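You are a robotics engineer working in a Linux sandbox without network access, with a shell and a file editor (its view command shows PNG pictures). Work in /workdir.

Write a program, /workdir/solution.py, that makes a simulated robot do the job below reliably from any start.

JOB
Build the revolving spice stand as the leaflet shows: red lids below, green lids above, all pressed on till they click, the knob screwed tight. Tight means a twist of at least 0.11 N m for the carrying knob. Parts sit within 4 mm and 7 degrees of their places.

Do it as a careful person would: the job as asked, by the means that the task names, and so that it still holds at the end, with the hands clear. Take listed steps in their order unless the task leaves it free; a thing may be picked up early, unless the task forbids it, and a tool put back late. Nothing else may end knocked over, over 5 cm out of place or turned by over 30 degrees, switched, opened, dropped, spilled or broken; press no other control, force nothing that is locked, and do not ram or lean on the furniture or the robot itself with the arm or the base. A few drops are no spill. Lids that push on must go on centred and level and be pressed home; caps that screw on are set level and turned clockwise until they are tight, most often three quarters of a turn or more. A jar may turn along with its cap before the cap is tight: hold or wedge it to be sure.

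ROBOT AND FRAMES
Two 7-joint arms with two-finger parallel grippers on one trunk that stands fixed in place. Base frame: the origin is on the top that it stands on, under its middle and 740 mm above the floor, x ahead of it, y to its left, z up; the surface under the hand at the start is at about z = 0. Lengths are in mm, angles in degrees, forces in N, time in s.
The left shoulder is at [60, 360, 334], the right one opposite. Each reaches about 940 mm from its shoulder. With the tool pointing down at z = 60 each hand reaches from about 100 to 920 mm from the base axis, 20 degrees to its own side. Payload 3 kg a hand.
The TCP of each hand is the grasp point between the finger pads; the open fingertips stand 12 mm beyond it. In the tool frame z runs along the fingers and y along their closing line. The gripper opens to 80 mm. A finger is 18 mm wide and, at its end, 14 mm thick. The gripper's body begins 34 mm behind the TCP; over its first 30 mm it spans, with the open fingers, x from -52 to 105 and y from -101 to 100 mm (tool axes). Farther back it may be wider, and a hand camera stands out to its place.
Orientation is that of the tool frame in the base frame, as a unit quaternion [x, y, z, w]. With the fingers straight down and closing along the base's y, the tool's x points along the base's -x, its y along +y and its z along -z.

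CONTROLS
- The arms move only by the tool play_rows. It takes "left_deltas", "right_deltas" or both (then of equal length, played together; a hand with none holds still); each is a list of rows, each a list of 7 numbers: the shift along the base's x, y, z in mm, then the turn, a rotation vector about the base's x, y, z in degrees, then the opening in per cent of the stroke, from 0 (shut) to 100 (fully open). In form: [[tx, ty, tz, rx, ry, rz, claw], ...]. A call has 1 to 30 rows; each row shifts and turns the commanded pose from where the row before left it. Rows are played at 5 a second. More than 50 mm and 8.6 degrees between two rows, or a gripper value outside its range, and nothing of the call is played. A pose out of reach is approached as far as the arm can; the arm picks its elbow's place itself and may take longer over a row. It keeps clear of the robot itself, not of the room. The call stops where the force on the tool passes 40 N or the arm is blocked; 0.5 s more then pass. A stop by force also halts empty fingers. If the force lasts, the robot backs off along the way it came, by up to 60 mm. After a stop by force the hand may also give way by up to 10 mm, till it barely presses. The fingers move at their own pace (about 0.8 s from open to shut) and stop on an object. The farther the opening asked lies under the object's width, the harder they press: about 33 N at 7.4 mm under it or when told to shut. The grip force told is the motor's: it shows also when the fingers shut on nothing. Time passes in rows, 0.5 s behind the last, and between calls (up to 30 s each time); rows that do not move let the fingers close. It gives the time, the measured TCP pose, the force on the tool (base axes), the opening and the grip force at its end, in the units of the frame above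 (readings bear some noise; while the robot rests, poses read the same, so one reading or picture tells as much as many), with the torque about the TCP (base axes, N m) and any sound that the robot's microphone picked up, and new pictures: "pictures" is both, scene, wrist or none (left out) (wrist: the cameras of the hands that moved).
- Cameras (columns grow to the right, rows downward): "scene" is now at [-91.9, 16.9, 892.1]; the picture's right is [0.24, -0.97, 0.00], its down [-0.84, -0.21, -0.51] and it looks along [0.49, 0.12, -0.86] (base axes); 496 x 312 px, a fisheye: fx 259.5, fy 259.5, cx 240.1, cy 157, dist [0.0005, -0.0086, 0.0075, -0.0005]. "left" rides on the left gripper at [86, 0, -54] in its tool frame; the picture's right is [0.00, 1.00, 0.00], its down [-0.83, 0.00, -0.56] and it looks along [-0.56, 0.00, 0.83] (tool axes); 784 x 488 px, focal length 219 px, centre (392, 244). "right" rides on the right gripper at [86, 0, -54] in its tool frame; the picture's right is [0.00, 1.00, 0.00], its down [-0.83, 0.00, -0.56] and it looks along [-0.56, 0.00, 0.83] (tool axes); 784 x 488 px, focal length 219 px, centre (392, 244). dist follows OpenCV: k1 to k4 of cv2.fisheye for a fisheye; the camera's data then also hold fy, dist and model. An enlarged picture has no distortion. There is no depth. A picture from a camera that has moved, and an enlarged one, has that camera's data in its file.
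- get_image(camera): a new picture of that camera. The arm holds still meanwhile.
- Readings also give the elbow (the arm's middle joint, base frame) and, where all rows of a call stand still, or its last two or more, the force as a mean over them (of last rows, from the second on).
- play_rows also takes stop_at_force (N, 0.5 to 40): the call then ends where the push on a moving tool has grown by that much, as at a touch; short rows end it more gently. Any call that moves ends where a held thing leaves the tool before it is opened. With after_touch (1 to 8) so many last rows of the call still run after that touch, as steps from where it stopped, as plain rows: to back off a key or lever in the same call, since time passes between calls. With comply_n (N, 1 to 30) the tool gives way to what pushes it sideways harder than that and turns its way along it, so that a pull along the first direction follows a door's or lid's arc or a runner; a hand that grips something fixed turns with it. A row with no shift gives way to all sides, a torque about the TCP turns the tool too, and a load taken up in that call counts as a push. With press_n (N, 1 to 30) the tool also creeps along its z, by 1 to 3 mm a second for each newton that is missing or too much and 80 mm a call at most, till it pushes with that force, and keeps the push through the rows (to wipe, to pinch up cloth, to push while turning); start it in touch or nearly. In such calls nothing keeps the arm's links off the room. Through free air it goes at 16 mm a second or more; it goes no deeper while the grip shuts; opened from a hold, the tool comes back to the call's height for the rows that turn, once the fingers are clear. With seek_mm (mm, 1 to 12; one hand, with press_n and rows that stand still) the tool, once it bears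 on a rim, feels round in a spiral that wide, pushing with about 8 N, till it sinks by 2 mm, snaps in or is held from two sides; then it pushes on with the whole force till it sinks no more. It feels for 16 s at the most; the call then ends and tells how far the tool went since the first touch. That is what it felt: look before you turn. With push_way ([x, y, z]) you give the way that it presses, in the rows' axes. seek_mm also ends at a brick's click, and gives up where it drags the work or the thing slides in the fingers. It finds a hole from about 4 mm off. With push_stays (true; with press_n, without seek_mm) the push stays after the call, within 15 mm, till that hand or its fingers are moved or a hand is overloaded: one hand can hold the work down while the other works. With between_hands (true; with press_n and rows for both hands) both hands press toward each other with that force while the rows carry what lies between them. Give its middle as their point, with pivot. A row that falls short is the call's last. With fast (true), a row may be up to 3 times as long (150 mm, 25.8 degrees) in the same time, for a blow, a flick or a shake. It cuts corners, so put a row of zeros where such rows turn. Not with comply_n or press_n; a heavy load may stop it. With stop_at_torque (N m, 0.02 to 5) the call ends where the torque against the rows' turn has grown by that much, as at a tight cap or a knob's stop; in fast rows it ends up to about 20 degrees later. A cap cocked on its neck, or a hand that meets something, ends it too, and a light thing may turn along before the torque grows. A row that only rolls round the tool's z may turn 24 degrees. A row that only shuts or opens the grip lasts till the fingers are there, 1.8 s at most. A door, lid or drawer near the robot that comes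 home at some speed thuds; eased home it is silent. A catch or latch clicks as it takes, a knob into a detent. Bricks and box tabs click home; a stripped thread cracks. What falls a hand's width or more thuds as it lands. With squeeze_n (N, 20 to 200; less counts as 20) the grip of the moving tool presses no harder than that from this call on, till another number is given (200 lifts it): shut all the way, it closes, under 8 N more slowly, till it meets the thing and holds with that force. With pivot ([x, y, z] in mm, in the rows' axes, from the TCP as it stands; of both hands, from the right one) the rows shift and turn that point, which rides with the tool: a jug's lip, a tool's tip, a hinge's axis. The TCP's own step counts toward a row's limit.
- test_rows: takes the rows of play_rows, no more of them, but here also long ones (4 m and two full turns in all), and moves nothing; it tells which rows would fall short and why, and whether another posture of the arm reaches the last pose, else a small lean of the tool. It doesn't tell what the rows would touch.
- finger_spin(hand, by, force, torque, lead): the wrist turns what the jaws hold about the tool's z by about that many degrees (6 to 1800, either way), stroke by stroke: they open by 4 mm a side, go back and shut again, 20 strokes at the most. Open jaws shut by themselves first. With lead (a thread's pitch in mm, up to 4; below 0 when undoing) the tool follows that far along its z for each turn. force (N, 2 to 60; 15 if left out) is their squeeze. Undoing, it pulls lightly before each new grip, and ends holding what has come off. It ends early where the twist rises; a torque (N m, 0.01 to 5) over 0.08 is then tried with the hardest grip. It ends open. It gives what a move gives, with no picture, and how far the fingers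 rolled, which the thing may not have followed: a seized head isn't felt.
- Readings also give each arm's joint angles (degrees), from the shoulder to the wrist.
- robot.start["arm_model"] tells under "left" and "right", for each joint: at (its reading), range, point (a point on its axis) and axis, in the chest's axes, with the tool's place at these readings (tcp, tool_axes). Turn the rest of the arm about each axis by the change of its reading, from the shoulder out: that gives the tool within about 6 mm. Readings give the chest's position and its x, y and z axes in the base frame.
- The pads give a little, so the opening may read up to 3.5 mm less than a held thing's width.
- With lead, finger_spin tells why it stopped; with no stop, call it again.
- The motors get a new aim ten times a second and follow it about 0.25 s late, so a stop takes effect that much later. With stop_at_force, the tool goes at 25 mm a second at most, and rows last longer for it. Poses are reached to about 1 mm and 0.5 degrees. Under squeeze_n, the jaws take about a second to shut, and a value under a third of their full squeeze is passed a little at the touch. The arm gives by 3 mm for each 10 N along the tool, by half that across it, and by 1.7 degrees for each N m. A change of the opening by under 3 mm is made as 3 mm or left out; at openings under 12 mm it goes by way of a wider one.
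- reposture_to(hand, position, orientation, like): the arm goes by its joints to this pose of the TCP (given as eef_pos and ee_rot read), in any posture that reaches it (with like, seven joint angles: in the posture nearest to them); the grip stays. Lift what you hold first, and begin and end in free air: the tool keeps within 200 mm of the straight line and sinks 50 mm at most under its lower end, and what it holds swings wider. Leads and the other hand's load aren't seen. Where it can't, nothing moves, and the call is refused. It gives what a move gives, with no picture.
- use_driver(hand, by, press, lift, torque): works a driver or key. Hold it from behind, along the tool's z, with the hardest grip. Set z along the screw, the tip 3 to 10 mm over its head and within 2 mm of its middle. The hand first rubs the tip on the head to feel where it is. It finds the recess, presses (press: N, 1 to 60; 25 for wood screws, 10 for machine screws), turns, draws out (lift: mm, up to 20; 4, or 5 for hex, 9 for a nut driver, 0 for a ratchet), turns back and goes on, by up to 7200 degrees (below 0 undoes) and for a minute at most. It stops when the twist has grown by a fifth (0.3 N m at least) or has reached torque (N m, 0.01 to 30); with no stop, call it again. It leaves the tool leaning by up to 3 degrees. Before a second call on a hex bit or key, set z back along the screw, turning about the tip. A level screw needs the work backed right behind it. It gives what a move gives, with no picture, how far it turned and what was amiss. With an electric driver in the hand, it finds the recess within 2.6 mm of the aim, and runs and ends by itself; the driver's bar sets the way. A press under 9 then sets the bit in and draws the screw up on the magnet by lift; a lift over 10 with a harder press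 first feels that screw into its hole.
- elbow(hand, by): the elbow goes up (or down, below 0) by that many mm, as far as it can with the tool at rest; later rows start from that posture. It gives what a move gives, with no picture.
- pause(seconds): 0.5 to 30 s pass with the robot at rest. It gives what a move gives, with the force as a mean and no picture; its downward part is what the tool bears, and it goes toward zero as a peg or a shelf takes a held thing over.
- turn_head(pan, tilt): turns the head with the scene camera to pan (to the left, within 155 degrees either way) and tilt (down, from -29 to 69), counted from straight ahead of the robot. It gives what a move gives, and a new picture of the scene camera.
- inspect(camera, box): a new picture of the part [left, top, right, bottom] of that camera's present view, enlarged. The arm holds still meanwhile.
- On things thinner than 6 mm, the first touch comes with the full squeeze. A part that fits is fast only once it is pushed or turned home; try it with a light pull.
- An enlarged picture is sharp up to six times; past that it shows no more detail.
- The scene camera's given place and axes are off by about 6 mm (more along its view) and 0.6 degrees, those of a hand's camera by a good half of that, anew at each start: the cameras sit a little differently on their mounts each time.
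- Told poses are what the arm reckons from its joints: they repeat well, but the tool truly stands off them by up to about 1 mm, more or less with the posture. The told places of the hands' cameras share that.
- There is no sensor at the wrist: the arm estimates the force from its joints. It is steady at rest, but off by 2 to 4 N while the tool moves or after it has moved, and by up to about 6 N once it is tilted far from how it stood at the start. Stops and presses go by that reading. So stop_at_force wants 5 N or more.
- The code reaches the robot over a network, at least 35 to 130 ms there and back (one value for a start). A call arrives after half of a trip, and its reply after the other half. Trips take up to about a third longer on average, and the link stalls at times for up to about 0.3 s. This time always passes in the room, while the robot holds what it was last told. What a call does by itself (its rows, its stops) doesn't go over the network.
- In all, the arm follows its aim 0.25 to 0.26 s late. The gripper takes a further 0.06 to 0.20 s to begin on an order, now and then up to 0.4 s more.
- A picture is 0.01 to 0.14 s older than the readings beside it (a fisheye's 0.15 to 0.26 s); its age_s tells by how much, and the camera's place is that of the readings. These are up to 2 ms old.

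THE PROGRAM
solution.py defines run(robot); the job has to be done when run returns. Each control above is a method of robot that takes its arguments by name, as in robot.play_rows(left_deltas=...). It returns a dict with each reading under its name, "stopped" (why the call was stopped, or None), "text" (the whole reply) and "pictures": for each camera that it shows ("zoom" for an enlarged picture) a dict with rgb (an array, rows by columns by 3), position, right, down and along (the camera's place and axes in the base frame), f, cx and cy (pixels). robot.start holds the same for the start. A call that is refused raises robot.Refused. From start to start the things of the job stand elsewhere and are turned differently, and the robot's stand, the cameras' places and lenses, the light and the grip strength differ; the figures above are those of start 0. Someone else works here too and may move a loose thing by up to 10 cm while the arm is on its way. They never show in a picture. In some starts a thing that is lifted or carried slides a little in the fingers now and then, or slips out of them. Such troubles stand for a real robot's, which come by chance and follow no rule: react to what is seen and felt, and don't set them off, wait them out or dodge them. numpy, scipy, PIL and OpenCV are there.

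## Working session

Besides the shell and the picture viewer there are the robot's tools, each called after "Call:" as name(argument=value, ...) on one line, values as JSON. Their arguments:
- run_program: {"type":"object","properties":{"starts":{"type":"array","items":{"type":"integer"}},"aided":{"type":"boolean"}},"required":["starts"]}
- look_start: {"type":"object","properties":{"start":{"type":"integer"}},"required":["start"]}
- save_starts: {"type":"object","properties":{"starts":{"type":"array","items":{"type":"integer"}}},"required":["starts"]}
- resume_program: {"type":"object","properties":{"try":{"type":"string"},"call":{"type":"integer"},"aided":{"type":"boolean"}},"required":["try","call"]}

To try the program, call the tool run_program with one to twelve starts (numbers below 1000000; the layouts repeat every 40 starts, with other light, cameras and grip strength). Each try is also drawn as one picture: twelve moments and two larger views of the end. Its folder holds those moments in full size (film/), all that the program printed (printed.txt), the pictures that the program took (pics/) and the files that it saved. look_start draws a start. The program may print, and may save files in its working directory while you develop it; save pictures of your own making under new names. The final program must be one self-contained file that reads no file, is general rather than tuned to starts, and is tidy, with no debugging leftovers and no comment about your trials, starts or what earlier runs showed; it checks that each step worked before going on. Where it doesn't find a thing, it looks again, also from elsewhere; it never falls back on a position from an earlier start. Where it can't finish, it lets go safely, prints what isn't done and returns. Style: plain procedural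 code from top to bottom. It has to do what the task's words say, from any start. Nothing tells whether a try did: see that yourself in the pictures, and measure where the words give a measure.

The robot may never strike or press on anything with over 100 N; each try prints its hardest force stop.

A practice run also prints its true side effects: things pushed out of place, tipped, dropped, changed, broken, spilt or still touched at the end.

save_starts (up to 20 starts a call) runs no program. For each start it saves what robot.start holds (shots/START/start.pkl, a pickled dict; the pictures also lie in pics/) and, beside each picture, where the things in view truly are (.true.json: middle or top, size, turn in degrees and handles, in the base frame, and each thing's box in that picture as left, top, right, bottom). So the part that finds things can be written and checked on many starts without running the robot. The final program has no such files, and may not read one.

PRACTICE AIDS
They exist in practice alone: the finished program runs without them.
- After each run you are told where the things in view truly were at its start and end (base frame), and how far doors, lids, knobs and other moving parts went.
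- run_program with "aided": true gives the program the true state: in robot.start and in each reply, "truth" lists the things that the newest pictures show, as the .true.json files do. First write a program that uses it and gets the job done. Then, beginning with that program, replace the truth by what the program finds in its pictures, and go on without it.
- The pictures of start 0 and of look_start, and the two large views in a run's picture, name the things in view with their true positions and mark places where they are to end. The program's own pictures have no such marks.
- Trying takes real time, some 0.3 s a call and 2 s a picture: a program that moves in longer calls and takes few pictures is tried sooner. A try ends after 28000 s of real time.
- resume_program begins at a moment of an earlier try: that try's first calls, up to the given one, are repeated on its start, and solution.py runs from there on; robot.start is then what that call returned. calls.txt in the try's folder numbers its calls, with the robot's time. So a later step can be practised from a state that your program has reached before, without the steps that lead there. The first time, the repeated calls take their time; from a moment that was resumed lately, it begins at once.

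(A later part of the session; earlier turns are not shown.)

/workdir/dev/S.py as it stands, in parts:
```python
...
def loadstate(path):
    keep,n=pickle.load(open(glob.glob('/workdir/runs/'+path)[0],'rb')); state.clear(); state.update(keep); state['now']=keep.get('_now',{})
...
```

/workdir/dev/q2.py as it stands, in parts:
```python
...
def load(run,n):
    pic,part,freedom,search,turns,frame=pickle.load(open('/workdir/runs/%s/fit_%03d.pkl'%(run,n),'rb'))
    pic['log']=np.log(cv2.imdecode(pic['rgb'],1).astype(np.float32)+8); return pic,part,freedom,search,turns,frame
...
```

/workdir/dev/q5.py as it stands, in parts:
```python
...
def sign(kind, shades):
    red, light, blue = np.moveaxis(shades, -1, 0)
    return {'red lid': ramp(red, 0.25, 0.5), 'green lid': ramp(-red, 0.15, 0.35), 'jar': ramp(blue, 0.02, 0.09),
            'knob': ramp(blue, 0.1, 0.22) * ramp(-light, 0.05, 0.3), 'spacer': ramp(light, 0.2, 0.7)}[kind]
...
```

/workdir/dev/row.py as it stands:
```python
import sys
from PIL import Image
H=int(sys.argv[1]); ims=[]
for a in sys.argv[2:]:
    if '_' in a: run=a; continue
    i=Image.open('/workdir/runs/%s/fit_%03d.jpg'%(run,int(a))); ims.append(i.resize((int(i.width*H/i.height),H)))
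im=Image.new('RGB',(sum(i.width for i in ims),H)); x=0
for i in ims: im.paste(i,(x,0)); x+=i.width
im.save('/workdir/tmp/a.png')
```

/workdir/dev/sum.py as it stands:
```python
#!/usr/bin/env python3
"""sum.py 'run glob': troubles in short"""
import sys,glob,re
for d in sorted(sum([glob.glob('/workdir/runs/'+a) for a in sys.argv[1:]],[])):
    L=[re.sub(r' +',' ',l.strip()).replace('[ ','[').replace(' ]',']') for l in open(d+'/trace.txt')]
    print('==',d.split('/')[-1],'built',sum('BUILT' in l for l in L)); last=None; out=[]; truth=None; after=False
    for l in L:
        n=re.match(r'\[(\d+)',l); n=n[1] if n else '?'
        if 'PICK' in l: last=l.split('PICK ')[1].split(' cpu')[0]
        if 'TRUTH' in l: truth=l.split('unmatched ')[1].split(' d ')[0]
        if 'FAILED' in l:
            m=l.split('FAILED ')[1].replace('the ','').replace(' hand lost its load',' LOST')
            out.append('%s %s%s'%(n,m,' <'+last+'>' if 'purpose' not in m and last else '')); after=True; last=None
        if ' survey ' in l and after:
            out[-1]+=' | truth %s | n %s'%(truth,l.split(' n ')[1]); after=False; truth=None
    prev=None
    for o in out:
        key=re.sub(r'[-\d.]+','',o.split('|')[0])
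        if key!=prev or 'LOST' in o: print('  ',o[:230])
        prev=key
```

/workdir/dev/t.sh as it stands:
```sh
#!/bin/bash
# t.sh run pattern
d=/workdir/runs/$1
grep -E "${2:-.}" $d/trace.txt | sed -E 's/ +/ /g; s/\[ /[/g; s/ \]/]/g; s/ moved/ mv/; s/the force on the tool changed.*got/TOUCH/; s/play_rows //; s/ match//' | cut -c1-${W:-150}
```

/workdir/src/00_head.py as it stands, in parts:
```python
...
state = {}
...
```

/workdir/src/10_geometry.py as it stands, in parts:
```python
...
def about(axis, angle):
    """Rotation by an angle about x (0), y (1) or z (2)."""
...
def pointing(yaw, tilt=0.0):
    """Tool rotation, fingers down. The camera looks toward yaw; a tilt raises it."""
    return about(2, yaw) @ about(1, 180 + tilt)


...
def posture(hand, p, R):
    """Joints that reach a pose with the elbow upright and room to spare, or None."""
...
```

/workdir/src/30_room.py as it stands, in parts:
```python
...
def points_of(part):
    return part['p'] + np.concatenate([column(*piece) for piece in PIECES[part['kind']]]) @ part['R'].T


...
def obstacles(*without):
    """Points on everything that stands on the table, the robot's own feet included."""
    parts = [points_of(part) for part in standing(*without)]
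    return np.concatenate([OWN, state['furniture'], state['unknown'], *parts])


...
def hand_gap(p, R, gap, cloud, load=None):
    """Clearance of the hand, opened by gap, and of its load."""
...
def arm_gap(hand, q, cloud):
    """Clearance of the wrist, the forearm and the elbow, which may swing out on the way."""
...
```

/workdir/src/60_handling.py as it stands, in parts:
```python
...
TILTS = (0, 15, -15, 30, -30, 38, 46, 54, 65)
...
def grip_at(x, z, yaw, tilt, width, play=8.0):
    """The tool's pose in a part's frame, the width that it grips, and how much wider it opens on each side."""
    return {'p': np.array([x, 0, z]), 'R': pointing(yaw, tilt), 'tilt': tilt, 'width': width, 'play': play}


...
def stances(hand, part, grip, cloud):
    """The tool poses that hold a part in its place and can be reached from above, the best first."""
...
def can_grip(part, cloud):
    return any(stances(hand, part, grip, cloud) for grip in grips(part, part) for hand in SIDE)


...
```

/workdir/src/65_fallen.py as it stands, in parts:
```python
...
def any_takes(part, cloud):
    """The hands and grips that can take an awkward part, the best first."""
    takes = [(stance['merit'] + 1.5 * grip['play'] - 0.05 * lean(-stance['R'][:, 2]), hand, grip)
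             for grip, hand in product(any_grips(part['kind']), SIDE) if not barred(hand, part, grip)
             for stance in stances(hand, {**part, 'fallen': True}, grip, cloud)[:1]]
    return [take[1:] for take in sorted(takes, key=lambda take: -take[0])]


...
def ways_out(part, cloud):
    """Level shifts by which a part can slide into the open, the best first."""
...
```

Call:
run_program(starts=[88,82,84,85,86,87,90,93,95,97,99], aided=true)

```text
start 88: the program ran to its end; ended at 1283 s after 836 calls; force stops 0; side effects: none; picture: runs/048_start88/film.png
truly, at the start (base frame, mm): spice stand foot middle [309.0, -16.0, 81.0], turned -177.0 degrees; jar carousel middle [497.0, 267.0, 15.0], turned -178.0 degrees; spice jar middle [362.0, 474.0, 34.0], turned -158.0 degrees; spice jar middle [538.0, 413.0, 34.0], turned 54.0 degrees; spice jar middle [272.0, 529.0, 34.0], turned -150.0 degrees; spice jar middle [420.0, 575.0, 34.0], turned 4.0 degrees; jar carousel middle [492.0, -133.0, 15.0], turned -90.0 degrees; spice jar middle [273.0, -166.0, 34.0], turned -65.0 degrees; spice jar middle [632.0, -139.0, 34.0], turned -145.0 degrees; spice jar middle [386.0, -398.0, 34.0], turned -166.0 degrees; spice jar middle [479.0, -390.0, 34.0], turned 125.0 degrees; spacer tube middle [116.0, -151.0, 35.0], turned 79.0 degrees; jar lid middle [481.0, 3.0, 9.0], turned -31.0 degrees; jar lid middle [128.0, -46.0, 9.0], turned -116.0 degrees; jar lid middle [346.0, 282.0, 9.0], turned -60.0 degrees; jar lid middle [241.0, -347.0, 9.0], turned 58.0 degrees
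truly, at the end (base frame, mm): spice stand foot middle [309.0, -16.0, 81.0], turned -177.0 degrees; jar carousel middle [310.0, -16.0, 135.0], turned 171.0 degrees; spice jar middle [278.0, 29.0, 158.0], turned 178.0 degrees; spice jar middle [342.0, -58.0, 158.0], turned 16.0 degrees; spice jar middle [266.0, -47.0, 158.0], turned 35.0 degrees; spice jar middle [354.0, 17.0, 158.0], turned -115.0 degrees; jar carousel middle [309.0, -16.0, 35.0], turned 168.0 degrees; spice jar middle [265.0, -46.0, 58.0], turned -69.0 degrees; spice jar middle [339.0, -62.0, 58.0], turned -82.0 degrees; spice jar middle [281.0, 28.0, 58.0], turned -135.0 degrees; spice jar middle [354.0, 12.0, 58.0], turned 140.0 degrees; spacer tube middle [310.0, -16.0, 85.0], turned 114.0 degrees; jar lid middle [265.0, -46.0, 91.0], turned -87.0 degrees; jar lid middle [281.0, 28.0, 91.0], turned 4.0 degrees; jar lid middle [339.0, -62.0, 91.0], turned 169.0 degrees; jar lid middle [354.0, 12.0, 91.0], turned 105.0 degrees
Looking again: the left hand lost its load.
The stand is built and its knob is tight.

start 82: the program ran to its end; ended at 1270 s after 924 calls; force stops 0; side effects: none; picture: runs/048_start82/film.png
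truly, at the start (base frame, mm): spice stand foot middle [359.0, 66.0, 81.0], turned -9.0 degrees; jar carousel middle [483.0, 268.0, 15.0], turned -89.0 degrees; spice jar middle [222.0, 469.0, 34.0], turned -95.0 degrees; spice jar middle [348.0, 210.0, 34.0], turned 175.0 degrees; spice jar middle [306.0, 346.0, 34.0], turned 166.0 degrees; spice jar middle [497.0, 461.0, 34.0], turned -19.0 degrees; jar carousel middle [659.0, -108.0, 15.0], turned -109.0 degrees; spice jar middle [493.0, -170.0, 34.0], turned -64.0 degrees; spice jar middle [333.0, -414.0, 34.0], turned 71.0 degrees; spice jar middle [516.0, -342.0, 34.0], turned 128.0 degrees; spice jar middle [450.0, -436.0, 34.0], turned 79.0 degrees; spacer tube middle [553.0, 401.0, 35.0], turned -120.0 degrees; jar lid middle [544.0, 42.0, 9.0], turned -7.0 degrees; jar lid middle [100.0, 37.0, 9.0], turned 68.0 degrees; jar lid middle [126.0, 199.0, 9.0], turned -4.0 degrees; jar lid middle [292.0, -188.0, 9.0], turned -68.0 degrees
truly, at the end (base frame, mm): spice stand foot middle [359.0, 66.0, 81.0], turned -9.0 degrees; jar carousel middle [359.0, 66.0, 135.0], turned -66.0 degrees; spice jar middle [340.0, 15.0, 158.0], turned 92.0 degrees; spice jar middle [308.0, 84.0, 158.0], turned -118.0 degrees; spice jar middle [409.0, 47.0, 158.0], turned 173.0 degrees; spice jar middle [334.0, 20.0, 58.0], turned -76.0 degrees; jar carousel middle [358.0, 67.0, 35.0], turned -72.0 degrees; spice jar middle [310.0, 90.0, 58.0], turned 44.0 degrees; spice jar middle [406.0, 43.0, 58.0], turned -62.0 degrees; spice jar middle [377.0, 116.0, 158.0], turned 145.0 degrees; jar lid middle [406.0, 43.0, 91.0], turned -37.0 degrees; jar lid middle [334.0, 20.0, 91.0], turned -48.0 degrees; jar lid middle [377.0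, 116.0, 191.0], turned 115.0 degrees; jar lid middle [340.0, 15.0, 191.0], turned 26.0 degrees; jar lid middle [409.0, 47.0, 191.0], turned 21.0 degrees; jar lid middle [308.0, 84.0, 191.0], turned 50.0 degrees
Looking again: the right hand lost its load.
Looking again: the right hand stopped short: None.
The stand is built and its knob is tight.

start 84: the program ran to its end; ended at 1028 s after 675 calls; force stops 0; side effects: none; picture: runs/048_start84/film.png
truly, at the start (base frame, mm): spice stand foot middle [379.0, 86.0, 81.0], turned -86.0 degrees; jar carousel middle [501.0, 283.0, 15.0], turned -98.0 degrees; spice jar middle [298.0, 545.0, 34.0], turned -145.0 degrees; spice jar middle [277.0, 217.0, 34.0], turned 156.0 degrees; spice jar middle [441.0, 435.0, 34.0], turned 180.0 degrees; spice jar middle [539.0, 569.0, 34.0], turned 141.0 degrees; jar carousel middle [545.0, -112.0, 15.0], turned -78.0 degrees; spice jar middle [563.0, 33.0, 34.0], turned 24.0 degrees; spice jar middle [371.0, -365.0, 34.0], turned -79.0 degrees; spice jar middle [499.0, -336.0, 34.0], turned 106.0 degrees; spice jar middle [222.0, -390.0, 34.0], turned 44.0 degrees; spacer tube middle [213.0, 53.0, 35.0], turned -74.0 degrees; jar lid middle [202.0, -25.0, 9.0], turned -40.0 degrees; jar lid middle [144.0, 80.0, 9.0], turned 85.0 degrees; jar lid middle [538.0, 472.0, 9.0], turned 153.0 degrees; jar lid middle [529.0, -264.0, 9.0], turned 110.0 degrees
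truly, at the end (base frame, mm): spice stand foot middle [379.0, 86.0, 81.0], turned -86.0 degrees; jar carousel middle [378.0, 87.0, 135.0], turned -73.0 degrees; spice jar middle [353.0, 40.0, 158.0], turned 81.0 degrees; spice jar middle [333.0, 115.0, 58.0], turned -147.0 degrees; spice jar middle [330.0, 111.0, 158.0], turned 178.0 degrees; spice jar middle [403.0, 134.0, 158.0], turned 66.0 degrees; jar carousel middle [379.0, 87.0, 35.0], turned -76.0 degrees; spice jar middle [425.0, 61.0, 58.0], turned 37.0 degrees; spice jar middle [351.0, 40.0, 58.0], turned 175.0 degrees; spice jar middle [407.0, 133.0, 58.0], turned 151.0 degrees; spice jar middle [426.0, 60.0, 158.0], turned 15.0 degrees; spacer tube middle [378.0, 86.0, 85.0], turned -45.0 degrees; jar lid middle [407.0, 133.0, 91.0], turned -57.0 degrees; jar lid middle [351.0, 40.0, 91.0], turned 159.0 degrees; jar lid middle [333.0, 115.0, 91.0], turned 2.0 degrees; jar lid middle [425.0, 61.0, 91.0], turned 154.0 degrees
The stand is built and its knob is tight.

start 85: the program ran to its end; ended at 1449 s after 1151 calls; force stops 0; side effects: none; picture: runs/048_start85/film.png
truly, at the start (base frame, mm): spice stand foot middle [334.0, -131.0, 81.0], turned -77.0 degrees; jar carousel middle [423.0, 55.0, 15.0], turned -93.0 degrees; spice jar middle [288.0, -7.0, 34.0], turned -112.0 degrees; spice jar middle [264.0, 167.0, 34.0], turned 118.0 degrees; spice jar middle [429.0, 291.0, 34.0], turned -64.0 degrees; spice jar middle [226.0, 394.0, 34.0], turned 118.0 degrees; jar carousel middle [613.0, -219.0, 15.0], turned -96.0 degrees; spice jar middle [652.0, -382.0, 34.0], turned -122.0 degrees; spice jar middle [262.0, -298.0, 34.0], turned 56.0 degrees; spice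 jar middle [361.0, -387.0, 34.0], turned 96.0 degrees; spacer tube middle [205.0, -166.0, 35.0], turned 65.0 degrees; jar lid middle [473.0, -175.0, 9.0], turned -157.0 degrees; jar lid middle [460.0, -495.0, 9.0], turned 124.0 degrees; jar lid middle [165.0, 243.0, 9.0], turned 172.0 degrees; jar lid middle [348.0, -462.0, 9.0], turned 134.0 degrees; jar lid middle [93.0, -208.0, 9.0], turned 68.0 degrees
truly, at the end (base frame, mm): 
Looking again: the right hand lost its load.
Looking again: a jar is not in its cup.
Looking again: the left hand stopped short: None.
Looking again: the left hand stopped short: None.
Looking again: the left hand stopped short: None.
Looking again: no jar is in reach.
Looking again: no jar is to be seen.
Looking again: the jar is not where it was.
Not done: jar, green lid, knob.

start 86: the program ran to its end; ended at 1029 s after 672 calls; force stops 0; side effects: none; picture: runs/048_start86/film.png
truly, at the start (base frame, mm): spice stand foot middle [409.0, -221.0, 81.0], turned -98.0 degrees; jar carousel middle [477.0, 94.0, 15.0], turned -94.0 degrees; spice jar middle [217.0, 284.0, 34.0], turned -163.0 degrees; spice jar middle [519.0, 388.0, 34.0], turned -18.0 degrees; spice jar middle [328.0, 130.0, 34.0], turned 40.0 degrees; spice jar middle [493.0, -79.0, 34.0], turned -11.0 degrees; jar carousel middle [666.0, -238.0, 15.0], turned -81.0 degrees; spice jar middle [419.0, -347.0, 34.0], turned 70.0 degrees; spice jar middle [317.0, -387.0, 34.0], turned -5.0 degrees; spice jar middle [315.0, -580.0, 34.0], turned 62.0 degrees; spice jar middle [414.0, -543.0, 34.0], turned 163.0 degrees; spacer tube middle [252.0, -334.0, 35.0], turned -118.0 degrees; jar lid middle [307.0, 36.0, 9.0], turned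 -4.0 degrees; jar lid middle [146.0, -43.0, 9.0], turned -164.0 degrees; jar lid middle [412.0, 368.0, 9.0], turned -54.0 degrees; jar lid middle [269.0, -228.0, 9.0], turned 136.0 degrees
truly, at the end (base frame, mm): spice stand foot middle [407.0, -220.0, 81.0], turned -101.0 degrees; jar carousel middle [407.0, -220.0, 135.0], turned -73.0 degrees; spice jar middle [382.0, -268.0, 158.0], turned 93.0 degrees; spice jar middle [378.0, -265.0, 58.0], turned 38.0 degrees; spice jar middle [361.0, -192.0, 58.0], turned -104.0 degrees; jar carousel middle [406.0, -220.0, 35.0], turned 14.0 degrees; spice jar middle [454.0, -245.0, 158.0], turned 101.0 degrees; spice jar middle [360.0, -195.0, 158.0], turned 145.0 degrees; spice jar middle [433.0, -173.0, 158.0], turned 138.0 degrees; spice jar middle [452.0, -247.0, 58.0], turned 176.0 degrees; spacer tube middle [407.0, -220.0, 85.0], turned 149.0 degrees; jar lid middle [433.0, -174.0, 91.0], turned -18.0 degrees; jar lid middle [452.0, -247.0, 91.0], turned 177.0 degrees; jar lid middle [361.0, -192.0, 91.0], turned 169.0 degrees; jar lid middle [378.0, -265.0, 91.0], turned 13.0 degrees; jar lid middle [382.0, -268.0, 191.0], turned 90.0 degrees
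Planning anew: the right hand finds no way to the knob.
The stand is built and its knob is tight.

start 87: the program ran to its end; ended at 1389 s after 1000 calls; force stops 0; side effects: none; picture: runs/048_start87/film.png
truly, at the start (base frame, mm): spice stand foot middle [397.0, 173.0, 81.0], turned -103.0 degrees; jar carousel middle [485.0, 360.0, 15.0], turned -90.0 degrees; spice jar middle [373.0, 534.0, 34.0], turned -59.0 degrees; spice jar middle [310.0, 635.0, 34.0], turned -63.0 degrees; spice jar middle [530.0, 647.0, 34.0], turned 74.0 degrees; jar carousel middle [520.0, -41.0, 15.0], turned -100.0 degrees; spice jar middle [69.0, 94.0, 34.0], turned -168.0 degrees; spice jar middle [158.0, -93.0, 34.0], turned 79.0 degrees; spice jar middle [551.0, 97.0, 34.0], turned -14.0 degrees; spice jar middle [499.0, -224.0, 34.0], turned -131.0 degrees; spacer tube middle [541.0, 188.0, 35.0], turned 65.0 degrees; jar lid middle [264.0, 189.0, 9.0], turned -43.0 degrees; jar lid middle [240.0, -51.0, 9.0], turned 25.0 degrees; jar lid middle [487.0, 529.0, 9.0], turned 26.0 degrees; jar lid middle [364.0, -32.0, 9.0], turned -13.0 degrees; jar lid middle [407.0, -316.0, 9.0], turned -118.0 degrees
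truly, at the end (base frame, mm): spice stand foot middle [397.0, 173.0, 81.0], turned -104.0 degrees; jar carousel middle [397.0, 173.0, 135.0], turned -156.0 degrees; spice jar middle [447.0, 154.0, 158.0], turned -69.0 degrees; spice jar middle [416.0, 224.0, 158.0], turned 6.0 degrees; spice jar middle [378.0, 124.0, 158.0], turned -146.0 degrees; spice jar middle [375.0, 125.0, 58.0], turned 49.0 degrees; jar carousel middle [397.0, 174.0, 35.0], turned -69.0 degrees; spice jar middle [347.0, 192.0, 158.0], turned -131.0 degrees; spice jar middle [445.0, 152.0, 58.0], turned 70.0 degrees; spice jar middle [348.0, 196.0, 58.0], turned -8.0 degrees; jar lid middle [445.0, 152.0, 91.0], turned 65.0 degrees; jar lid middle [375.0, 125.0, 91.0], turned -13.0 degrees; jar lid middle [447.0, 154.0, 191.0], turned -111.0 degrees; jar lid middle [416.0, 224.0, 191.0], turned -140.0 degrees; jar lid middle [378.0, 124.0, 191.0], turned -73.0 degrees; jar lid middle [347.0, 192.0, 191.0], turned 147.0 degrees
Looking again: the jar is not where it was.
Planning anew: the left hand finds no way to the green lid.
Looking again: the knob is not where it was.
The stand is built and its knob is tight.

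start 90: the program ran to its end; ended at 1423 s after 1149 calls; force stops 0; side effects: none; picture: runs/048_start90/film.png
truly, at the start (base frame, mm): spice stand foot middle [376.0, -143.0, 81.0], turned -169.0 degrees; jar carousel middle [411.0, 58.0, 15.0], turned -88.0 degrees; spice jar middle [285.0, 188.0, 34.0], turned -156.0 degrees; spice jar middle [337.0, 312.0, 34.0], turned 74.0 degrees; spice jar middle [549.0, 271.0, 34.0], turned -72.0 degrees; spice jar middle [359.0, 207.0, 34.0], turned -56.0 degrees; jar carousel middle [657.0, -234.0, 15.0], turned -6.0 degrees; spice jar middle [509.0, -488.0, 34.0], turned 151.0 degrees; spice jar middle [351.0, -476.0, 34.0], turned 38.0 degrees; spice jar middle [542.0, -395.0, 34.0], turned -106.0 degrees; spice jar middle [511.0, -591.0, 34.0], turned 180.0 degrees; spacer tube middle [188.0, -193.0, 35.0], turned 147.0 degrees; jar lid middle [213.0, 304.0, 9.0], turned 174.0 degrees; jar lid middle [275.0, -4.0, 9.0], turned -132.0 degrees; jar lid middle [157.0, -128.0, 9.0], turned -104.0 degrees; jar lid middle [354.0, -562.0, 9.0], turned 143.0 degrees
truly, at the end (base frame, mm): spice stand foot middle [376.0, -143.0, 81.0], turned -169.0 degrees; jar carousel middle [376.0, -143.0, 35.0], turned -99.0 degrees; spice jar middle [333.0, -174.0, 58.0], turned 77.0 degrees; spice jar middle [420.0, -110.0, 158.0], turned 36.0 degrees; spice jar middle [408.0, -185.0, 58.0], turned -126.0 degrees; spice jar middle [344.0, -99.0, 58.0], turned -51.0 degrees; jar carousel middle [376.0, -143.0, 135.0], turned -8.0 degrees; spice jar middle [343.0, -99.0, 158.0], turned -112.0 degrees; spice jar middle [332.0, -175.0, 158.0], turned 87.0 degrees; spice jar middle [419.0, -111.0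, 58.0], turned -85.0 degrees; spice jar middle [379.0, -768.0, 22.0], turned 142.0 degrees; jar lid middle [344.0, -99.0, 91.0], turned -106.0 degrees; jar lid middle [463.0, -298.0, 9.0], turned 130.0 degrees; jar lid middle [196.0, 108.0, 9.0], turned -137.0 degrees; jar lid middle [241.0, -366.0, 9.0], turned 169.0 degrees; jar lid middle [467.0, 234.0, 9.0], turned -88.0 degrees
Looking again: the jar is not where it was.
Looking again: the right hand lost its load.
Looking again: no jar is in reach.
Looking again: no jar is in reach.
Looking again: no jar is in reach.
Looking again: no jar is in reach.
Looking again: no jar is in reach.
Looking again: no jar is in reach.
Looking again: no jar is in reach.
Looking again: no jar is in reach.
Not done: jar, green lid, green lid, green lid, green lid, knob.

start 93: the program ran to its end; ended at 1202 s after 836 calls; force stops 0; side effects: none; picture: runs/048_start93/film.png
truly, at the start (base frame, mm): spice stand foot middle [443.0, -240.0, 81.0], turned 85.0 degrees; jar carousel middle [457.0, -13.0, 15.0], turned -86.0 degrees; spice jar middle [410.0, 129.0, 34.0], turned -9.0 degrees; spice jar middle [530.0, 123.0, 34.0], turned 14.0 degrees; spice jar middle [339.0, 202.0, 34.0], turned -131.0 degrees; spice jar middle [389.0, 277.0, 34.0], turned -109.0 degrees; jar carousel middle [504.0, -414.0, 15.0], turned -89.0 degrees; spice jar middle [441.0, -563.0, 34.0], turned 77.0 degrees; spice jar middle [321.0, -568.0, 34.0], turned 119.0 degrees; spice jar middle [695.0, -447.0, 34.0], turned -18.0 degrees; spice jar middle [305.0, -465.0, 34.0], turned 105.0 degrees; spacer tube middle [146.0, -138.0, 35.0], turned 148.0 degrees; jar lid middle [304.0, -330.0, 9.0], turned 48.0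 degrees; jar lid middle [571.0, -270.0, 9.0], turned 70.0 degrees; jar lid middle [153.0, 136.0, 9.0], turned -108.0 degrees; jar lid middle [202.0, -347.0, 9.0], turned 115.0 degrees
truly, at the end (base frame, mm): spice stand foot middle [443.0, -240.0, 81.0], turned 81.0 degrees; jar carousel middle [442.0, -240.0, 35.0], turned 11.0 degrees; spice jar middle [397.0, -210.0, 58.0], turned -119.0 degrees; spice jar middle [472.0, -195.0, 58.0], turned 70.0 degrees; spice jar middle [412.0, -285.0, 58.0], turned -150.0 degrees; spice jar middle [490.0, -266.0, 158.0], turned 144.0 degrees; jar carousel middle [443.0, -240.0, 135.0], turned -75.0 degrees; spice jar middle [470.0, -192.0, 158.0], turned 135.0 degrees; spice jar middle [397.0, -213.0, 158.0], turned 149.0 degrees; spice jar middle [487.0, -270.0, 58.0], turned 111.0 degrees; spice jar middle [416.0, -286.0, 158.0], turned 12.0 degrees; spacer tube middle [442.0, -241.0, 85.0], turned -117.0 degrees; jar lid middle [472.0, -195.0, 91.0], turned 74.0 degrees; jar lid middle [412.0, -285.0, 91.0], turned 51.0 degrees; jar lid middle [397.0, -210.0, 91.0], turned -50.0 degrees; jar lid middle [487.0, -270.0, 91.0], turned -85.0 degrees
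Looking again: the jar is not where it was.
The stand is built and its knob is tight.

start 95: the program ran to its end; ended at 1013 s after 672 calls; force stops 0; side effects: none; picture: runs/048_start95/film.png
truly, at the start (base frame, mm): spice stand foot middle [377.0, -126.0, 81.0], turned -75.0 degrees; jar carousel middle [486.0, 84.0, 15.0], turned -91.0 degrees; spice jar middle [294.0, 128.0, 34.0], turned 172.0 degrees; spice jar middle [371.0, 221.0, 34.0], turned 90.0 degrees; spice jar middle [369.0, 436.0, 34.0], turned 123.0 degrees; spice jar middle [523.0, 217.0, 34.0], turned 171.0 degrees; jar carousel middle [545.0, -360.0, 15.0], turned 97.0 degrees; spice jar middle [221.0, -260.0, 34.0], turned -14.0 degrees; spice jar middle [400.0, -432.0, 34.0], turned 159.0 degrees; spice jar middle [214.0, -342.0, 34.0], turned 11.0 degrees; spice jar middle [546.0, -532.0, 34.0], turned 92.0 degrees; spacer tube middle [202.0, -18.0, 35.0], turned 124.0 degrees; jar lid middle [127.0, 113.0, 9.0], turned 125.0 degrees; jar lid middle [547.0, -74.0, 9.0], turned 130.0 degrees; jar lid middle [236.0, 290.0, 9.0], turned 53.0 degrees; jar lid middle [191.0, -147.0, 9.0], turned -176.0 degrees
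truly, at the end (base frame, mm): spice stand foot middle [377.0, -126.0, 81.0], turned -75.0 degrees; jar carousel middle [377.0, -126.0, 35.0], turned 169.0 degrees; spice jar middle [348.0, -82.0, 58.0], turned -37.0 degrees; spice jar middle [422.0, -97.0, 58.0], turned 48.0 degrees; spice jar middle [346.0, -82.0, 158.0], turned 99.0 degrees; spice jar middle [333.0, -157.0, 58.0], turned 101.0 degrees; jar carousel middle [377.0, -126.0, 135.0], turned 170.0 degrees; spice jar middle [333.0, -158.0, 158.0], turned -10.0 degrees; spice jar middle [420.0, -95.0, 158.0], turned -165.0 degrees; spice jar middle [408.0, -170.0, 158.0], turned -28.0 degrees; spice jar middle [408.0, -171.0, 58.0], turned 34.0 degrees; spacer tube middle [376.0, -126.0, 85.0], turned 84.0 degrees; jar lid middle [348.0, -82.0, 91.0], turned -112.0 degrees; jar lid middle [333.0, -157.0, 91.0], turned 163.0 degrees; jar lid middle [422.0, -97.0, 91.0], turned 145.0 degrees; jar lid middle [408.0, -171.0, 91.0], turned -82.0 degrees
The stand is built and its knob is tight.

start 97: the program ran to its end; ended at 1348 s after 973 calls; force stops 0; side effects: none; picture: runs/048_start97/film.png
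truly, at the start (base frame, mm): spice stand foot middle [402.0, -14.0, 81.0], turned -96.0 degrees; jar carousel middle [485.0, 160.0, 15.0], turned -90.0 degrees; spice jar middle [266.0, 25.0, 34.0], turned 80.0 degrees; spice jar middle [396.0, 301.0, 34.0], turned 8.0 degrees; spice jar middle [495.0, 307.0, 34.0], turned 4.0 degrees; spice jar middle [229.0, 306.0, 34.0], turned 132.0 degrees; jar carousel middle [624.0, -204.0, 15.0], turned -171.0 degrees; spice jar middle [427.0, -419.0, 34.0], turned -58.0 degrees; spice jar middle [230.0, -265.0, 34.0], turned -19.0 degrees; spice jar middle [277.0, -458.0, 34.0], turned -24.0 degrees; spice jar middle [398.0, -513.0, 34.0], turned -62.0 degrees; spacer tube middle [473.0, -206.0, 35.0], turned -17.0 degrees; jar lid middle [173.0, -17.0, 9.0], turned -138.0 degrees; jar lid middle [530.0, -36.0, 9.0], turned -35.0 degrees; jar lid middle [328.0, 473.0, 9.0], turned -128.0 degrees; jar lid middle [578.0, -404.0, 9.0], turned 40.0 degrees
truly, at the end (base frame, mm): spice stand foot middle [402.0, -14.0, 81.0], turned -96.0 degrees; jar carousel middle [403.0, -14.0, 135.0], turned -119.0 degrees; spice jar middle [386.0, 38.0, 58.0], turned 7.0 degrees; spice jar middle [351.0, -29.0, 58.0], turned -85.0 degrees; spice jar middle [387.0, 39.0, 158.0], turned -152.0 degrees; jar carousel middle [402.0, -14.0, 35.0], turned -118.0 degrees; spice jar middle [417.0, -65.0, 158.0], turned 3.0 degrees; spice jar middle [454.0, 1.0, 158.0], turned -32.0 degrees; spice jar middle [351.0, -28.0, 158.0], turned 123.0 degrees; spice jar middle [417.0, -65.0, 58.0], turned -92.0 degrees; jar lid middle [417.0, -65.0, 91.0], turned 111.0 degrees; jar lid middle [454.0, 1.0, 191.0], turned 116.0 degrees; jar lid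 middle [351.0, -28.0, 191.0], turned 30.0 degrees; jar lid middle [387.0, 39.0, 191.0], turned -13.0 degrees; jar lid middle [417.0, -65.0, 191.0], turned -114.0 degrees; carrying knob middle [402.0, -14.0, 189.0], turned 130.0 degrees
Looking again: the right hand lost its load.
Looking again: the right hand lost its load.
Looking again: the right hand lost its load.
The stand is built and its knob is tight.

start 99: the program ran to its end; ended at 1120 s after 766 calls; force stops 0; side effects: none; picture: runs/048_start99/film.png
truly, at the start (base frame, mm): spice stand foot middle [353.0, 73.0, 81.0], turned -96.0 degrees; jar carousel middle [484.0, 291.0, 15.0], turned -124.0 degrees; spice jar middle [313.0, 233.0, 34.0], turned 83.0 degrees; spice jar middle [331.0, 422.0, 34.0], turned -176.0 degrees; spice jar middle [454.0, 503.0, 34.0], turned -89.0 degrees; spice jar middle [530.0, 478.0, 34.0], turned 45.0 degrees; jar carousel middle [567.0, -119.0, 15.0], turned 106.0 degrees; spice jar middle [122.0, -118.0, 34.0], turned 102.0 degrees; spice jar middle [385.0, -210.0, 34.0], turned 128.0 degrees; spice jar middle [329.0, -104.0, 34.0], turned -60.0 degrees; spice jar middle [550.0, -335.0, 34.0], turned -60.0 degrees; spacer tube middle [119.0, 49.0, 35.0], turned -74.0 degrees; jar lid middle [218.0, 118.0, 9.0], turned 169.0 degrees; jar lid middle [501.0, 113.0, 9.0], turned 175.0 degrees; jar lid middle [449.0, -398.0, 9.0], turned 61.0 degrees; jar lid middle [285.0, -316.0, 9.0], turned -67.0 degrees
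truly, at the end (base frame, mm): spice stand foot middle [353.0, 72.0, 81.0], turned -97.0 degrees; jar carousel middle [354.0, 73.0, 35.0], turned -162.0 degrees; spice jar middle [378.0, 121.0, 58.0], turned 73.0 degrees; spice jar middle [330.0, 26.0, 58.0], turned 158.0 degrees; spice jar middle [305.0, 94.0, 158.0], turned -82.0 degrees; spice jar middle [374.0, 122.0, 158.0], turned -8.0 degrees; jar carousel middle [354.0, 73.0, 135.0], turned 112.0 degrees; spice jar middle [333.0, 23.0, 158.0], turned 20.0 degrees; spice jar middle [404.0, 53.0, 158.0], turned 178.0 degrees; spice jar middle [306.0, 98.0, 58.0], turned 30.0 degrees; spice jar middle [402.0, 48.0, 58.0], turned -104.0 degrees; spacer tube middle [354.0, 73.0, 85.0], turned 31.0 degrees; jar lid middle [378.0, 121.0, 91.0], turned 51.0 degrees; jar lid middle [306.0, 98.0, 91.0], turned -64.0 degrees; jar lid middle [330.0, 26.0, 91.0], turned 125.0 degrees; jar lid middle [402.0, 48.0, 91.0], turned 16.0 degrees
Looking again: the red lid has moved.
The stand is built and its knob is tight.
```

```bash
cd /workdir && python3 dev/sum.py 048_start85 048_start90 048_start82 | cut -c1-210; W=210 dev/t.sh 048_start85 'TRUTH|FAILED|SEARCH|RESCUE|REFINED|PICK|BUILT' | awk '/lost its load/{f=1} f' | head -44
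```

```text
== 048_start82 built 20
   166 right LOST <carousel right [659.45 -107.64 0.16] tilt 0> | truth jar carousel [659. -108. 15.] tilt 0 | n 21 kno 372 -150L 0.63
   746 right hand stopped short: None <green lid right [216.12 229.83 -0.22] tilt 15> | truth spice jar [510. -70. 34.] tilt 0 | n 21 kno 372 -150L 0.59
== 048_start85 built 18
   578 right LOST <green lid right [504.77 -570.03 -0.13] tilt 15> | truth None | n 21 gre 437 -466I 0.78; kno 325 -299L 0.61
   763 a jar is not in its cup <green lid left [414. 123. 0.] tilt 0>
   768 left hand stopped short: None
   778 left hand stopped short: None | truth spice jar [271. 53. 34.] tilt 0 | n 20 kno 325 -299L 0.58; jar 269 604L 0.40
   911 no jar is in reach | truth None | n 19 kno 324 -299L 0.55
   1015 no jar is to be seen | truth None | n 20 kno 325 -300L 0.59; jar 272 56I 0.42
   1146 jar is not where it was <jar right [270. 123. 0.] tilt 0>
== 048_start90 built 14
   209 jar is not where it was <jar right [508.67 -486.95 0.2] tilt 0> | truth spice jar [476. -426. 34.] tilt 0 | n 21 kno 366 -369L 0.65
   349 right LOST <jar right [512.33 -591.72 0.19] tilt 0> | truth spice jar [379. -768. 22.] tilt 90 | n 21 kno 366 -368L 0.55; jar 359 -795L 0.94
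   711 no jar is in reach <jar right [351.65 -476.78 0.18] tilt 15> | truth None | n 21 kno 366 -368L 0.65; jar 359 -795L 0.94
   775 no jar is in reach | truth None | n 21 kno 366 -368L 0.61; jar 358 -795L 0.95
   1146 no jar is in reach
[578 t=723] FAILED the right hand lost its load
[631 t=774] PICK green lid right [93.54 -206.12 -0.23] tilt 38 cpu 67
[650 t=804] PICK green lid left [414. 51. 0.] tilt 0 cpu 69
[677 t=838] BUILT green lid 1 2
[677 t=838] PICK green lid right [437.43 -466.55 18.22] tilt 15 cpu 72
[698 t=872] PICK green lid left [414. 51. 18.] tilt 0 cpu 74
[731 t=931] PICK green lid left [414. 123. 0.] tilt 0 cpu 77
[761 t=968] TRUTH unmatched spice jar [366. -172. 218.] tilt 2 d 27 hands [366. -174. 257.] [473. -360. 783.]
[763 t=968] FAILED a jar is not in its cup
[766 t=973] TRUTH unmatched spice jar [357. -82. 158.] tilt 0 d 25 hands [413. 53. 88.] [472. -360. 783.]
[766 t=973] TRUTH unmatched spice jar [412. 54. 48.] tilt 2 d 32 hands [413. 53. 88.] [472. -360. 783.]
[766 t=973] TRUTH unmatched spice jar [285. -107. 158.] tilt 0 d 24 hands [413. 53. 88.] [472. -360. 783.]
[766 t=973] TRUTH unmatched spice jar [311. -179. 158.] tilt 0 d 25 hands [413. 53. 88.] [472. -360. 783.]
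[768 t=975] TRUTH unmatched spice jar [417. 51. 34.] tilt 0 d 15 hands [416. 50. 56.] [472. -360. 784.]
[768 t=975] FAILED the left hand stopped short: None
[769 t=976] TRUTH unmatched spice jar [413. 53. 67.] tilt 0 d 15 hands [413. 52. 89.] [472. -360. 783.]
[771 t=978] TRUTH unmatched spice jar [341. 77. 66.] tilt 2 d 16 hands [342. 76. 89.] [472. -360. 783.]
[773 t=980] TRUTH unmatched spice jar [343. 76. 34.] tilt 0 d 14 hands [343. 74. 55.] [472. -360. 784.]
[773 t=980] FAILED the left hand stopped short: None
[778 t=985] FAILED the left hand stopped short: None
[799 t=1004] TRUTH unmatched spice jar [271. 53. 34.] tilt 0 d 146 hands [270. 51. 48.] [472. -360. 783.]
[911 t=1154] SEARCH green lid on carousel [334. -131. 120.] 4 -> 0.00 at [311. -178. 191.] tilt 86 err [21. -15. 100.] true tilt 0
[911 t=1154] RESCUE jar False cpu 1
[911 t=1154] FAILED no jar is in reach
[1015 t=1265] SEARCH jar on carousel [334. -131. 120.] 4 -> 0.00 at [285. -107. 167.] tilt 178 err [0. -0. 9.] true tilt 0
[1015 t=1265] SEARCH green lid on carousel [334. -131. 120.] 4 -> 0.00 at [312. -178. 191.] tilt 66 err [22. -15. 100.] true tilt 0
[1015 t=1265] FAILED no jar is to be seen
[1100 t=1373] SEARCH green lid on carousel [334. -131. 120.] 4 -> 0.00 at [311. -178. 186.] tilt 111 err [21. -15. 95.] true tilt 0
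[1100 t=1373] PICK jar left [272.26 56.27 68.09] tilt 0 cpu 147
[1143 t=1439] PICK jar right [270. 123. 0.] tilt 0 cpu 150
[1146 t=1440] FAILED the jar is not where it was
```

```bash
cd /workdir && W=200 dev/t.sh 048_start85 . | awk -F'[[ ]' '$2>=742 && $2<=764' | cut -c1-200; n=$(W=200 dev/t.sh 048_start85 ' fit ' | awk -F'[[ ]' '$2>=742 && $2<=764 {print $5}' | tr '\n' ' '); echo $n
```

```text
[742 t=948] fit 229 green lid 0.94 p [413.53 121.45 -0.37] mv [-0.06 0.3 -0.1] turn [0. 0. 0.65]
[749 t=956] fit 230 carousel 0.80 p [333.64 -132. 119.76] mv [-0.41 -0.28 -0.24] turn [0.05 0.05 -0.04]
[750 t=956] fit 231 jar 0.78 p [366.52 -173.53 123.99] mv [0.15 1.42 -0.21] turn [0.22 -0.07 -0.05]
[751 t=956] fit 232 green lid 0.95 p [367.03 -174.73 239.34] mv [-0.18 0.55 2.7] turn [-0.14 0.26 0.01]
[751 t=956] fit 233 green lid 0.95 p [367.02 -174.74 239.34] mv [-0.19 0.55 2.7] turn [-0.15 0.25 0.01]
[751 t=956] fit 234 green lid 0.95 p [367.02 -174.74 239.33] mv [-0.19 0.55 2.7] turn [-0.14 0.24 0.01]
[753 t=959] left {'stop_at_force': 6} p [366.1, -173.9, 198.7] F [0.2, 0.4, 2.5] T [-0.06, -0.04, 0.09] open 44.2 | stopped in row 6 (left hand): TOUCH
[753 t=959] LOWER green lid by 29 (6,) rel [32.89 -41.94 182.34] True lag 0.0
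[754 t=961] left {'stop_at_force': 12} p [366.8, -175.1, 197.2] F [1.1, 0.2, 5.1] T [-0.1, 0.17, 0.05] open 44.2 | stopped in row 3 (left hand): TOUCH
[754 t=961] LOWER green lid by 14 (12,) rel [33.61 -43.19 180.84] True lag 0.0
[755 t=962] left {'stop_at_force': 20} p [367.6, -176.2, 196.3] F [1.4, 1.5, 23.6] T [-0.05, 0.15, 0.09] open 44.2 | 
[756 t=962] LOWER green lid by 13 (20,) rel [33.23 -42.32 181.14] False lag 1.2
[757 t=964] left {'stop_at_force': 27} p [367.5, -176.4, 195.7] F [1.3, 1.2, 25.6] T [0.1, 0.08, 0.04] open 44.2 | 
[758 t=964] left {} p [366.0, -174.7, 195.9] F [3.3, -2.1, 2.9] T [-0.06, -0.03, 0.05] open 44.2 | heard: snap
[758 t=964] LOWER green lid by 13 (27,) rel [32.89 -42.87 179.54] False lag 0.2
[759 t=966] left {'stop_at_force': 33} p [366.9, -175.7, 194.6] F [0.3, 1.4, 21.7] T [0.04, 0.26, 0.07] open 44.2 | 
[760 t=966] LOWER green lid by 12 (33,) rel [33.54 -43.15 178.94] False lag 0.7
[761 t=968] TRUTH unmatched spice jar [366. -172. 218.] tilt 2 d 27 hands [366. -174. 257.] [473. -360. 783.]
[762 t=968] fit 235 carousel 0.77 p [333.28 -131.24 119.95] mv [-0.36 0.76 -0.05] turn [-0.04 0.02 0.53]
[763 t=968] fit 236 jar 0.14 p [363.78 -173.7 124.4] mv [-2.63 0.19 0.2] turn [0.04 0. 0.08]
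[763 t=968] FAILED a jar is not in its cup
[763 t=968] SAVED failed_763
229 230 231 232 233 234 235 236
```

```bash
cd /workdir && W=200 dev/t.sh 048_start90 'survey|RESCUE' | cut -c1-150 | head -5; W=200 dev/t.sh 048_start90 'fit .* jar .*-79[0-9]' | head -3; python3 -c "
from PIL import Image
im=Image.open('runs/048_start90/film.png'); im.crop((0,600,640,1000)).save('tmp/b.png')"; n=$(W=200 dev/t.sh 048_start90 'fit .* jar 0.9.*-79[0-9]' | head -1 | awk '{print $4}'); python3 dev/row.py 400 048_start90 $n; python3 -c "
from PIL import Image
a=Image.open('tmp/a.png');b=Image.open('tmp/b.png');im=Image.new('RGB',(a.width+640,400));im.paste(b,(0,0));im.paste(a,(640,0));im.save('tmp/a.png')"
```

```text
[48 t=53] survey 10 walls [825. -801. 610.] axis [381. -144.] n 3 
[150 t=174] survey 10 walls [822. -801. 607.] axis [378. -144.] n 21 kno 364 -368L 0.56
[316 t=396] survey 10 walls [822. -801. 607.] axis [375.29 -143.09] n 21 kno 366 -369L 0.65
[451 t=560] survey 10 walls [819. -801. 607.] axis [377.55 -143.24] n 21 kno 366 -368L 0.55; jar 359 -795L 0.94
[711 t=908] RESCUE jar False cpu 0
[451 t=560] fit 107 jar 0.94 p [359.1 -795.82 22.63] mv [6.1 -33.82 0.73] turn [0. -0. 51.75]
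[451 t=560] fit 108 jar 0.94 p [359.04 -795.65 23.05] mv [-0.06 0.16 0.42] turn [0. -0. -0.02]
[775 t=984] fit 224 jar 0.91 p [359.12 -795.84 22.62] mv [9.12 -33.84 0.72] turn [0. -0. 51.81]Traceback (most recent call last):
    fh = fp.fileno()
         ^^^^^^^^^
AttributeError: '_idat' object has no attribute 'fileno'

During handling of the above exception, another exception occurred:

Traceback (most recent call last):
  File "/workdir/dev/row.py", line 9, in <module>
    im.save('/workdir/tmp/a.png')
    ~~~~~~~^^^^^^^^^^^^^^^^^^^^^^
ValueError: cannot write empty image
Traceback (most recent call last):
  File "<string>", line 3, in <module>
    a=Image.open('tmp/a.png');b=Image.open('tmp/b.png');im=Image.new('RGB',(a.width+640,400));im.paste(b,(0,0));im.paste(a,(640,0));im.save('tmp/a.png')
PIL.UnidentifiedImageError: cannot identify image file 'tmp/a.png'
```

View /workdir/tmp/a.png

```bash
cd /workdir && python3 dev/row.py 400 048_start90 107; python3 -c "
from PIL import Image
import pickle,cv2
s=pickle.load(open('runs/048_start90/survey_3.pkl','rb'))[0]
c=Image.fromarray(cv2.imdecode(s[6]['rgb'],1)[::-1,::-1]).resize((643,400))
a=Image.open('tmp/a.png');b=Image.open('tmp/b.png');im=Image.new('RGB',(a.width+640+643,400));im.paste(b,(0,0));im.paste(a,(640,0));im.paste(c,(640+a.width,0));im.save('tmp/a.png')"; for r in runs/045_* runs/048_*; do grep -m1 'survey' $r/trace.txt | sed -E 's/.*walls//; s/axis.*//; s/ +/ /g' | tr '\n' ' '; done
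```

```text
 [ 825. -627. 832.]   [ 819. -726. 760.]   [ 819. -621. 838.]   [ 822. -624. 814.]   [ 822. -771. 661.]   [ 825. -726. 706.]   [ 768. -732. 712.]   [ 828. -624. 838.]   [ 819. -627. 838.]   [ 822. -801. 607.]   [ 822. -627. 835.]   [ 819. -630. 814.]   [ 768. -801. 619.]   [ 822. -801. 607.]   [ 825. -531. 838.]   [ 822. -624. 814.]   [ 825. -801. 610.]   [ 819. -801. 526.]   [ 819. -759. 658.]   [ 822. -723. 712.]   [ 825. -618. 808.]  
```

View /workdir/tmp/a.png

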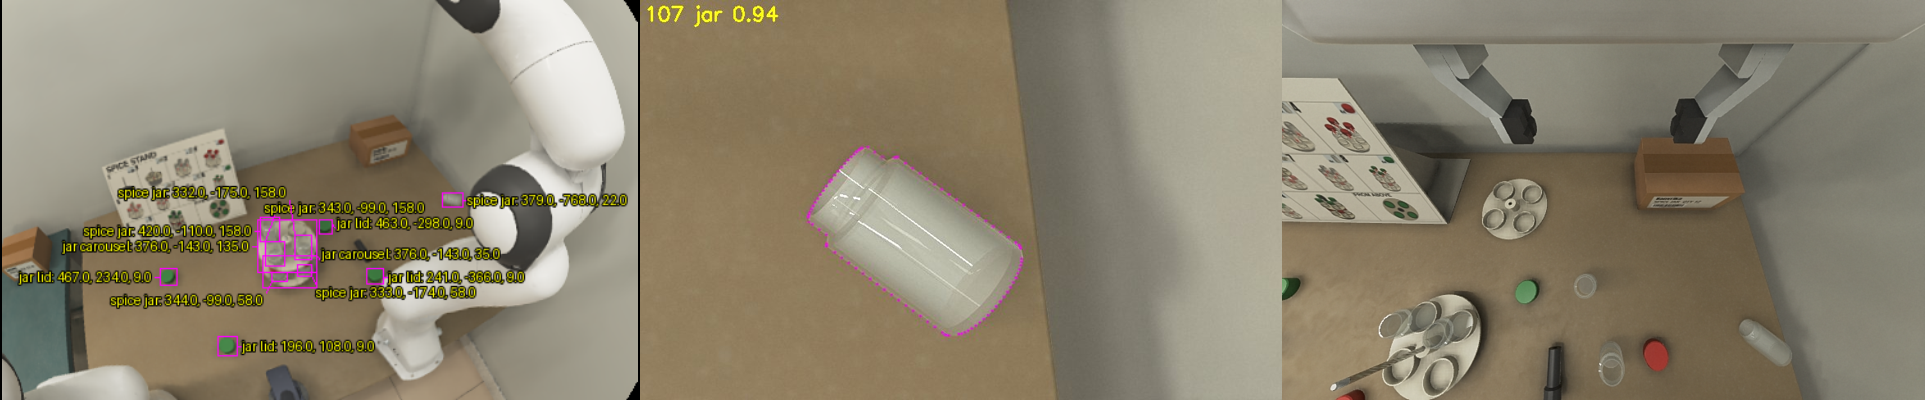

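```bash
cd /workdir/dev && cat > k3.py <<'E'
import sys; sys.path.insert(0,'/workdir/dev')
from S import *
loadstate('048_start90/failed_711.pkl')
part=[p for p in state['loose'] if p['kind']=='jar'][0]; print(part['p'],state['walls'])
cloud, body = obstacles(part), points_of(part)
print('ways',[w.round() for w in ways_out(part,cloud)[:5]], 'takes',len(any_takes(part,cloud)), 'grip',can_grip(part,cloud))
top = body[body[:, 2] > body[:, 2].max() - 2]
freest = top[cKDTree(cloud).query(top)[0].argmax()]
spot = {'kind': part['kind'], 'p': 0.35 * freest + 0.65 * top.mean(0), 'R': np.eye(3)}; print(spot['p'])
for tilt in TILTS:
    grip={**grip_at(0, 0, 0, tilt, 0, 1), 'p': pointing(0, tilt) @ [9 * np.sign(tilt), 0, -12]}
    print(tilt,len(stances('right',spot,grip,cloud)),end='; ')
    out=[]
    for turn in range(0,360,15):
        R=about(2,turn)@grip['R']; p=spot['p']+about(2,turn)@grip['p']; q=posture('right',p,R)
        if q is not None: out.append((min(hand_gap(p,R,2,cloud),arm_gap('right',q,cloud)),turn,hand_gap(p,R,2,cloud),arm_gap('right',q,cloud)))
    print([tuple(int(x) for x in o[1:]) for o in sorted(out)[::-1][:3]])
E
python3 k3.py; cd ..; grep -n -i 'wall' dev/*.txt notes* 2>/dev/null | head
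```

```text
[ 359.04 -795.65   23.05] (np.float64(819.0), np.float64(-801.0), np.float64(607.0))
ways [array([45., 78.,  0.]), array([16., 89.,  0.]), array([69., 58.,  0.]), array([23., 39.,  0.]), array([34., 29.,  0.])] takes 0 grip False
[ 367.69 -779.3    43.5 ]
0 0; [(270, -30, -3), (285, -33, -3), (255, -33, -3)]
15 0; [(45, -65, -29), (30, -75, -30), (120, -78, -6)]
-15 0; [(285, -26, -29), (255, -26, -31), (270, -23, -32)]
30 0; [(135, -52, 38), (45, -52, -19), (120, -55, 88)]
-30 0; [(270, -4, 93), (285, -7, 100), (300, -31, 88)]
38 0; [(60, -41, 2), (75, -43, 5), (45, -47, -4)]
46 0; [(60, -26, 24), (75, -26, 33), (45, -41, 12)]
54 0; [(75, -9, 62), (60, -12, 48), (45, -36, 30)]
65 1; [(75, 16, 100), (60, -4, 79), (45, -30, 52)]
```

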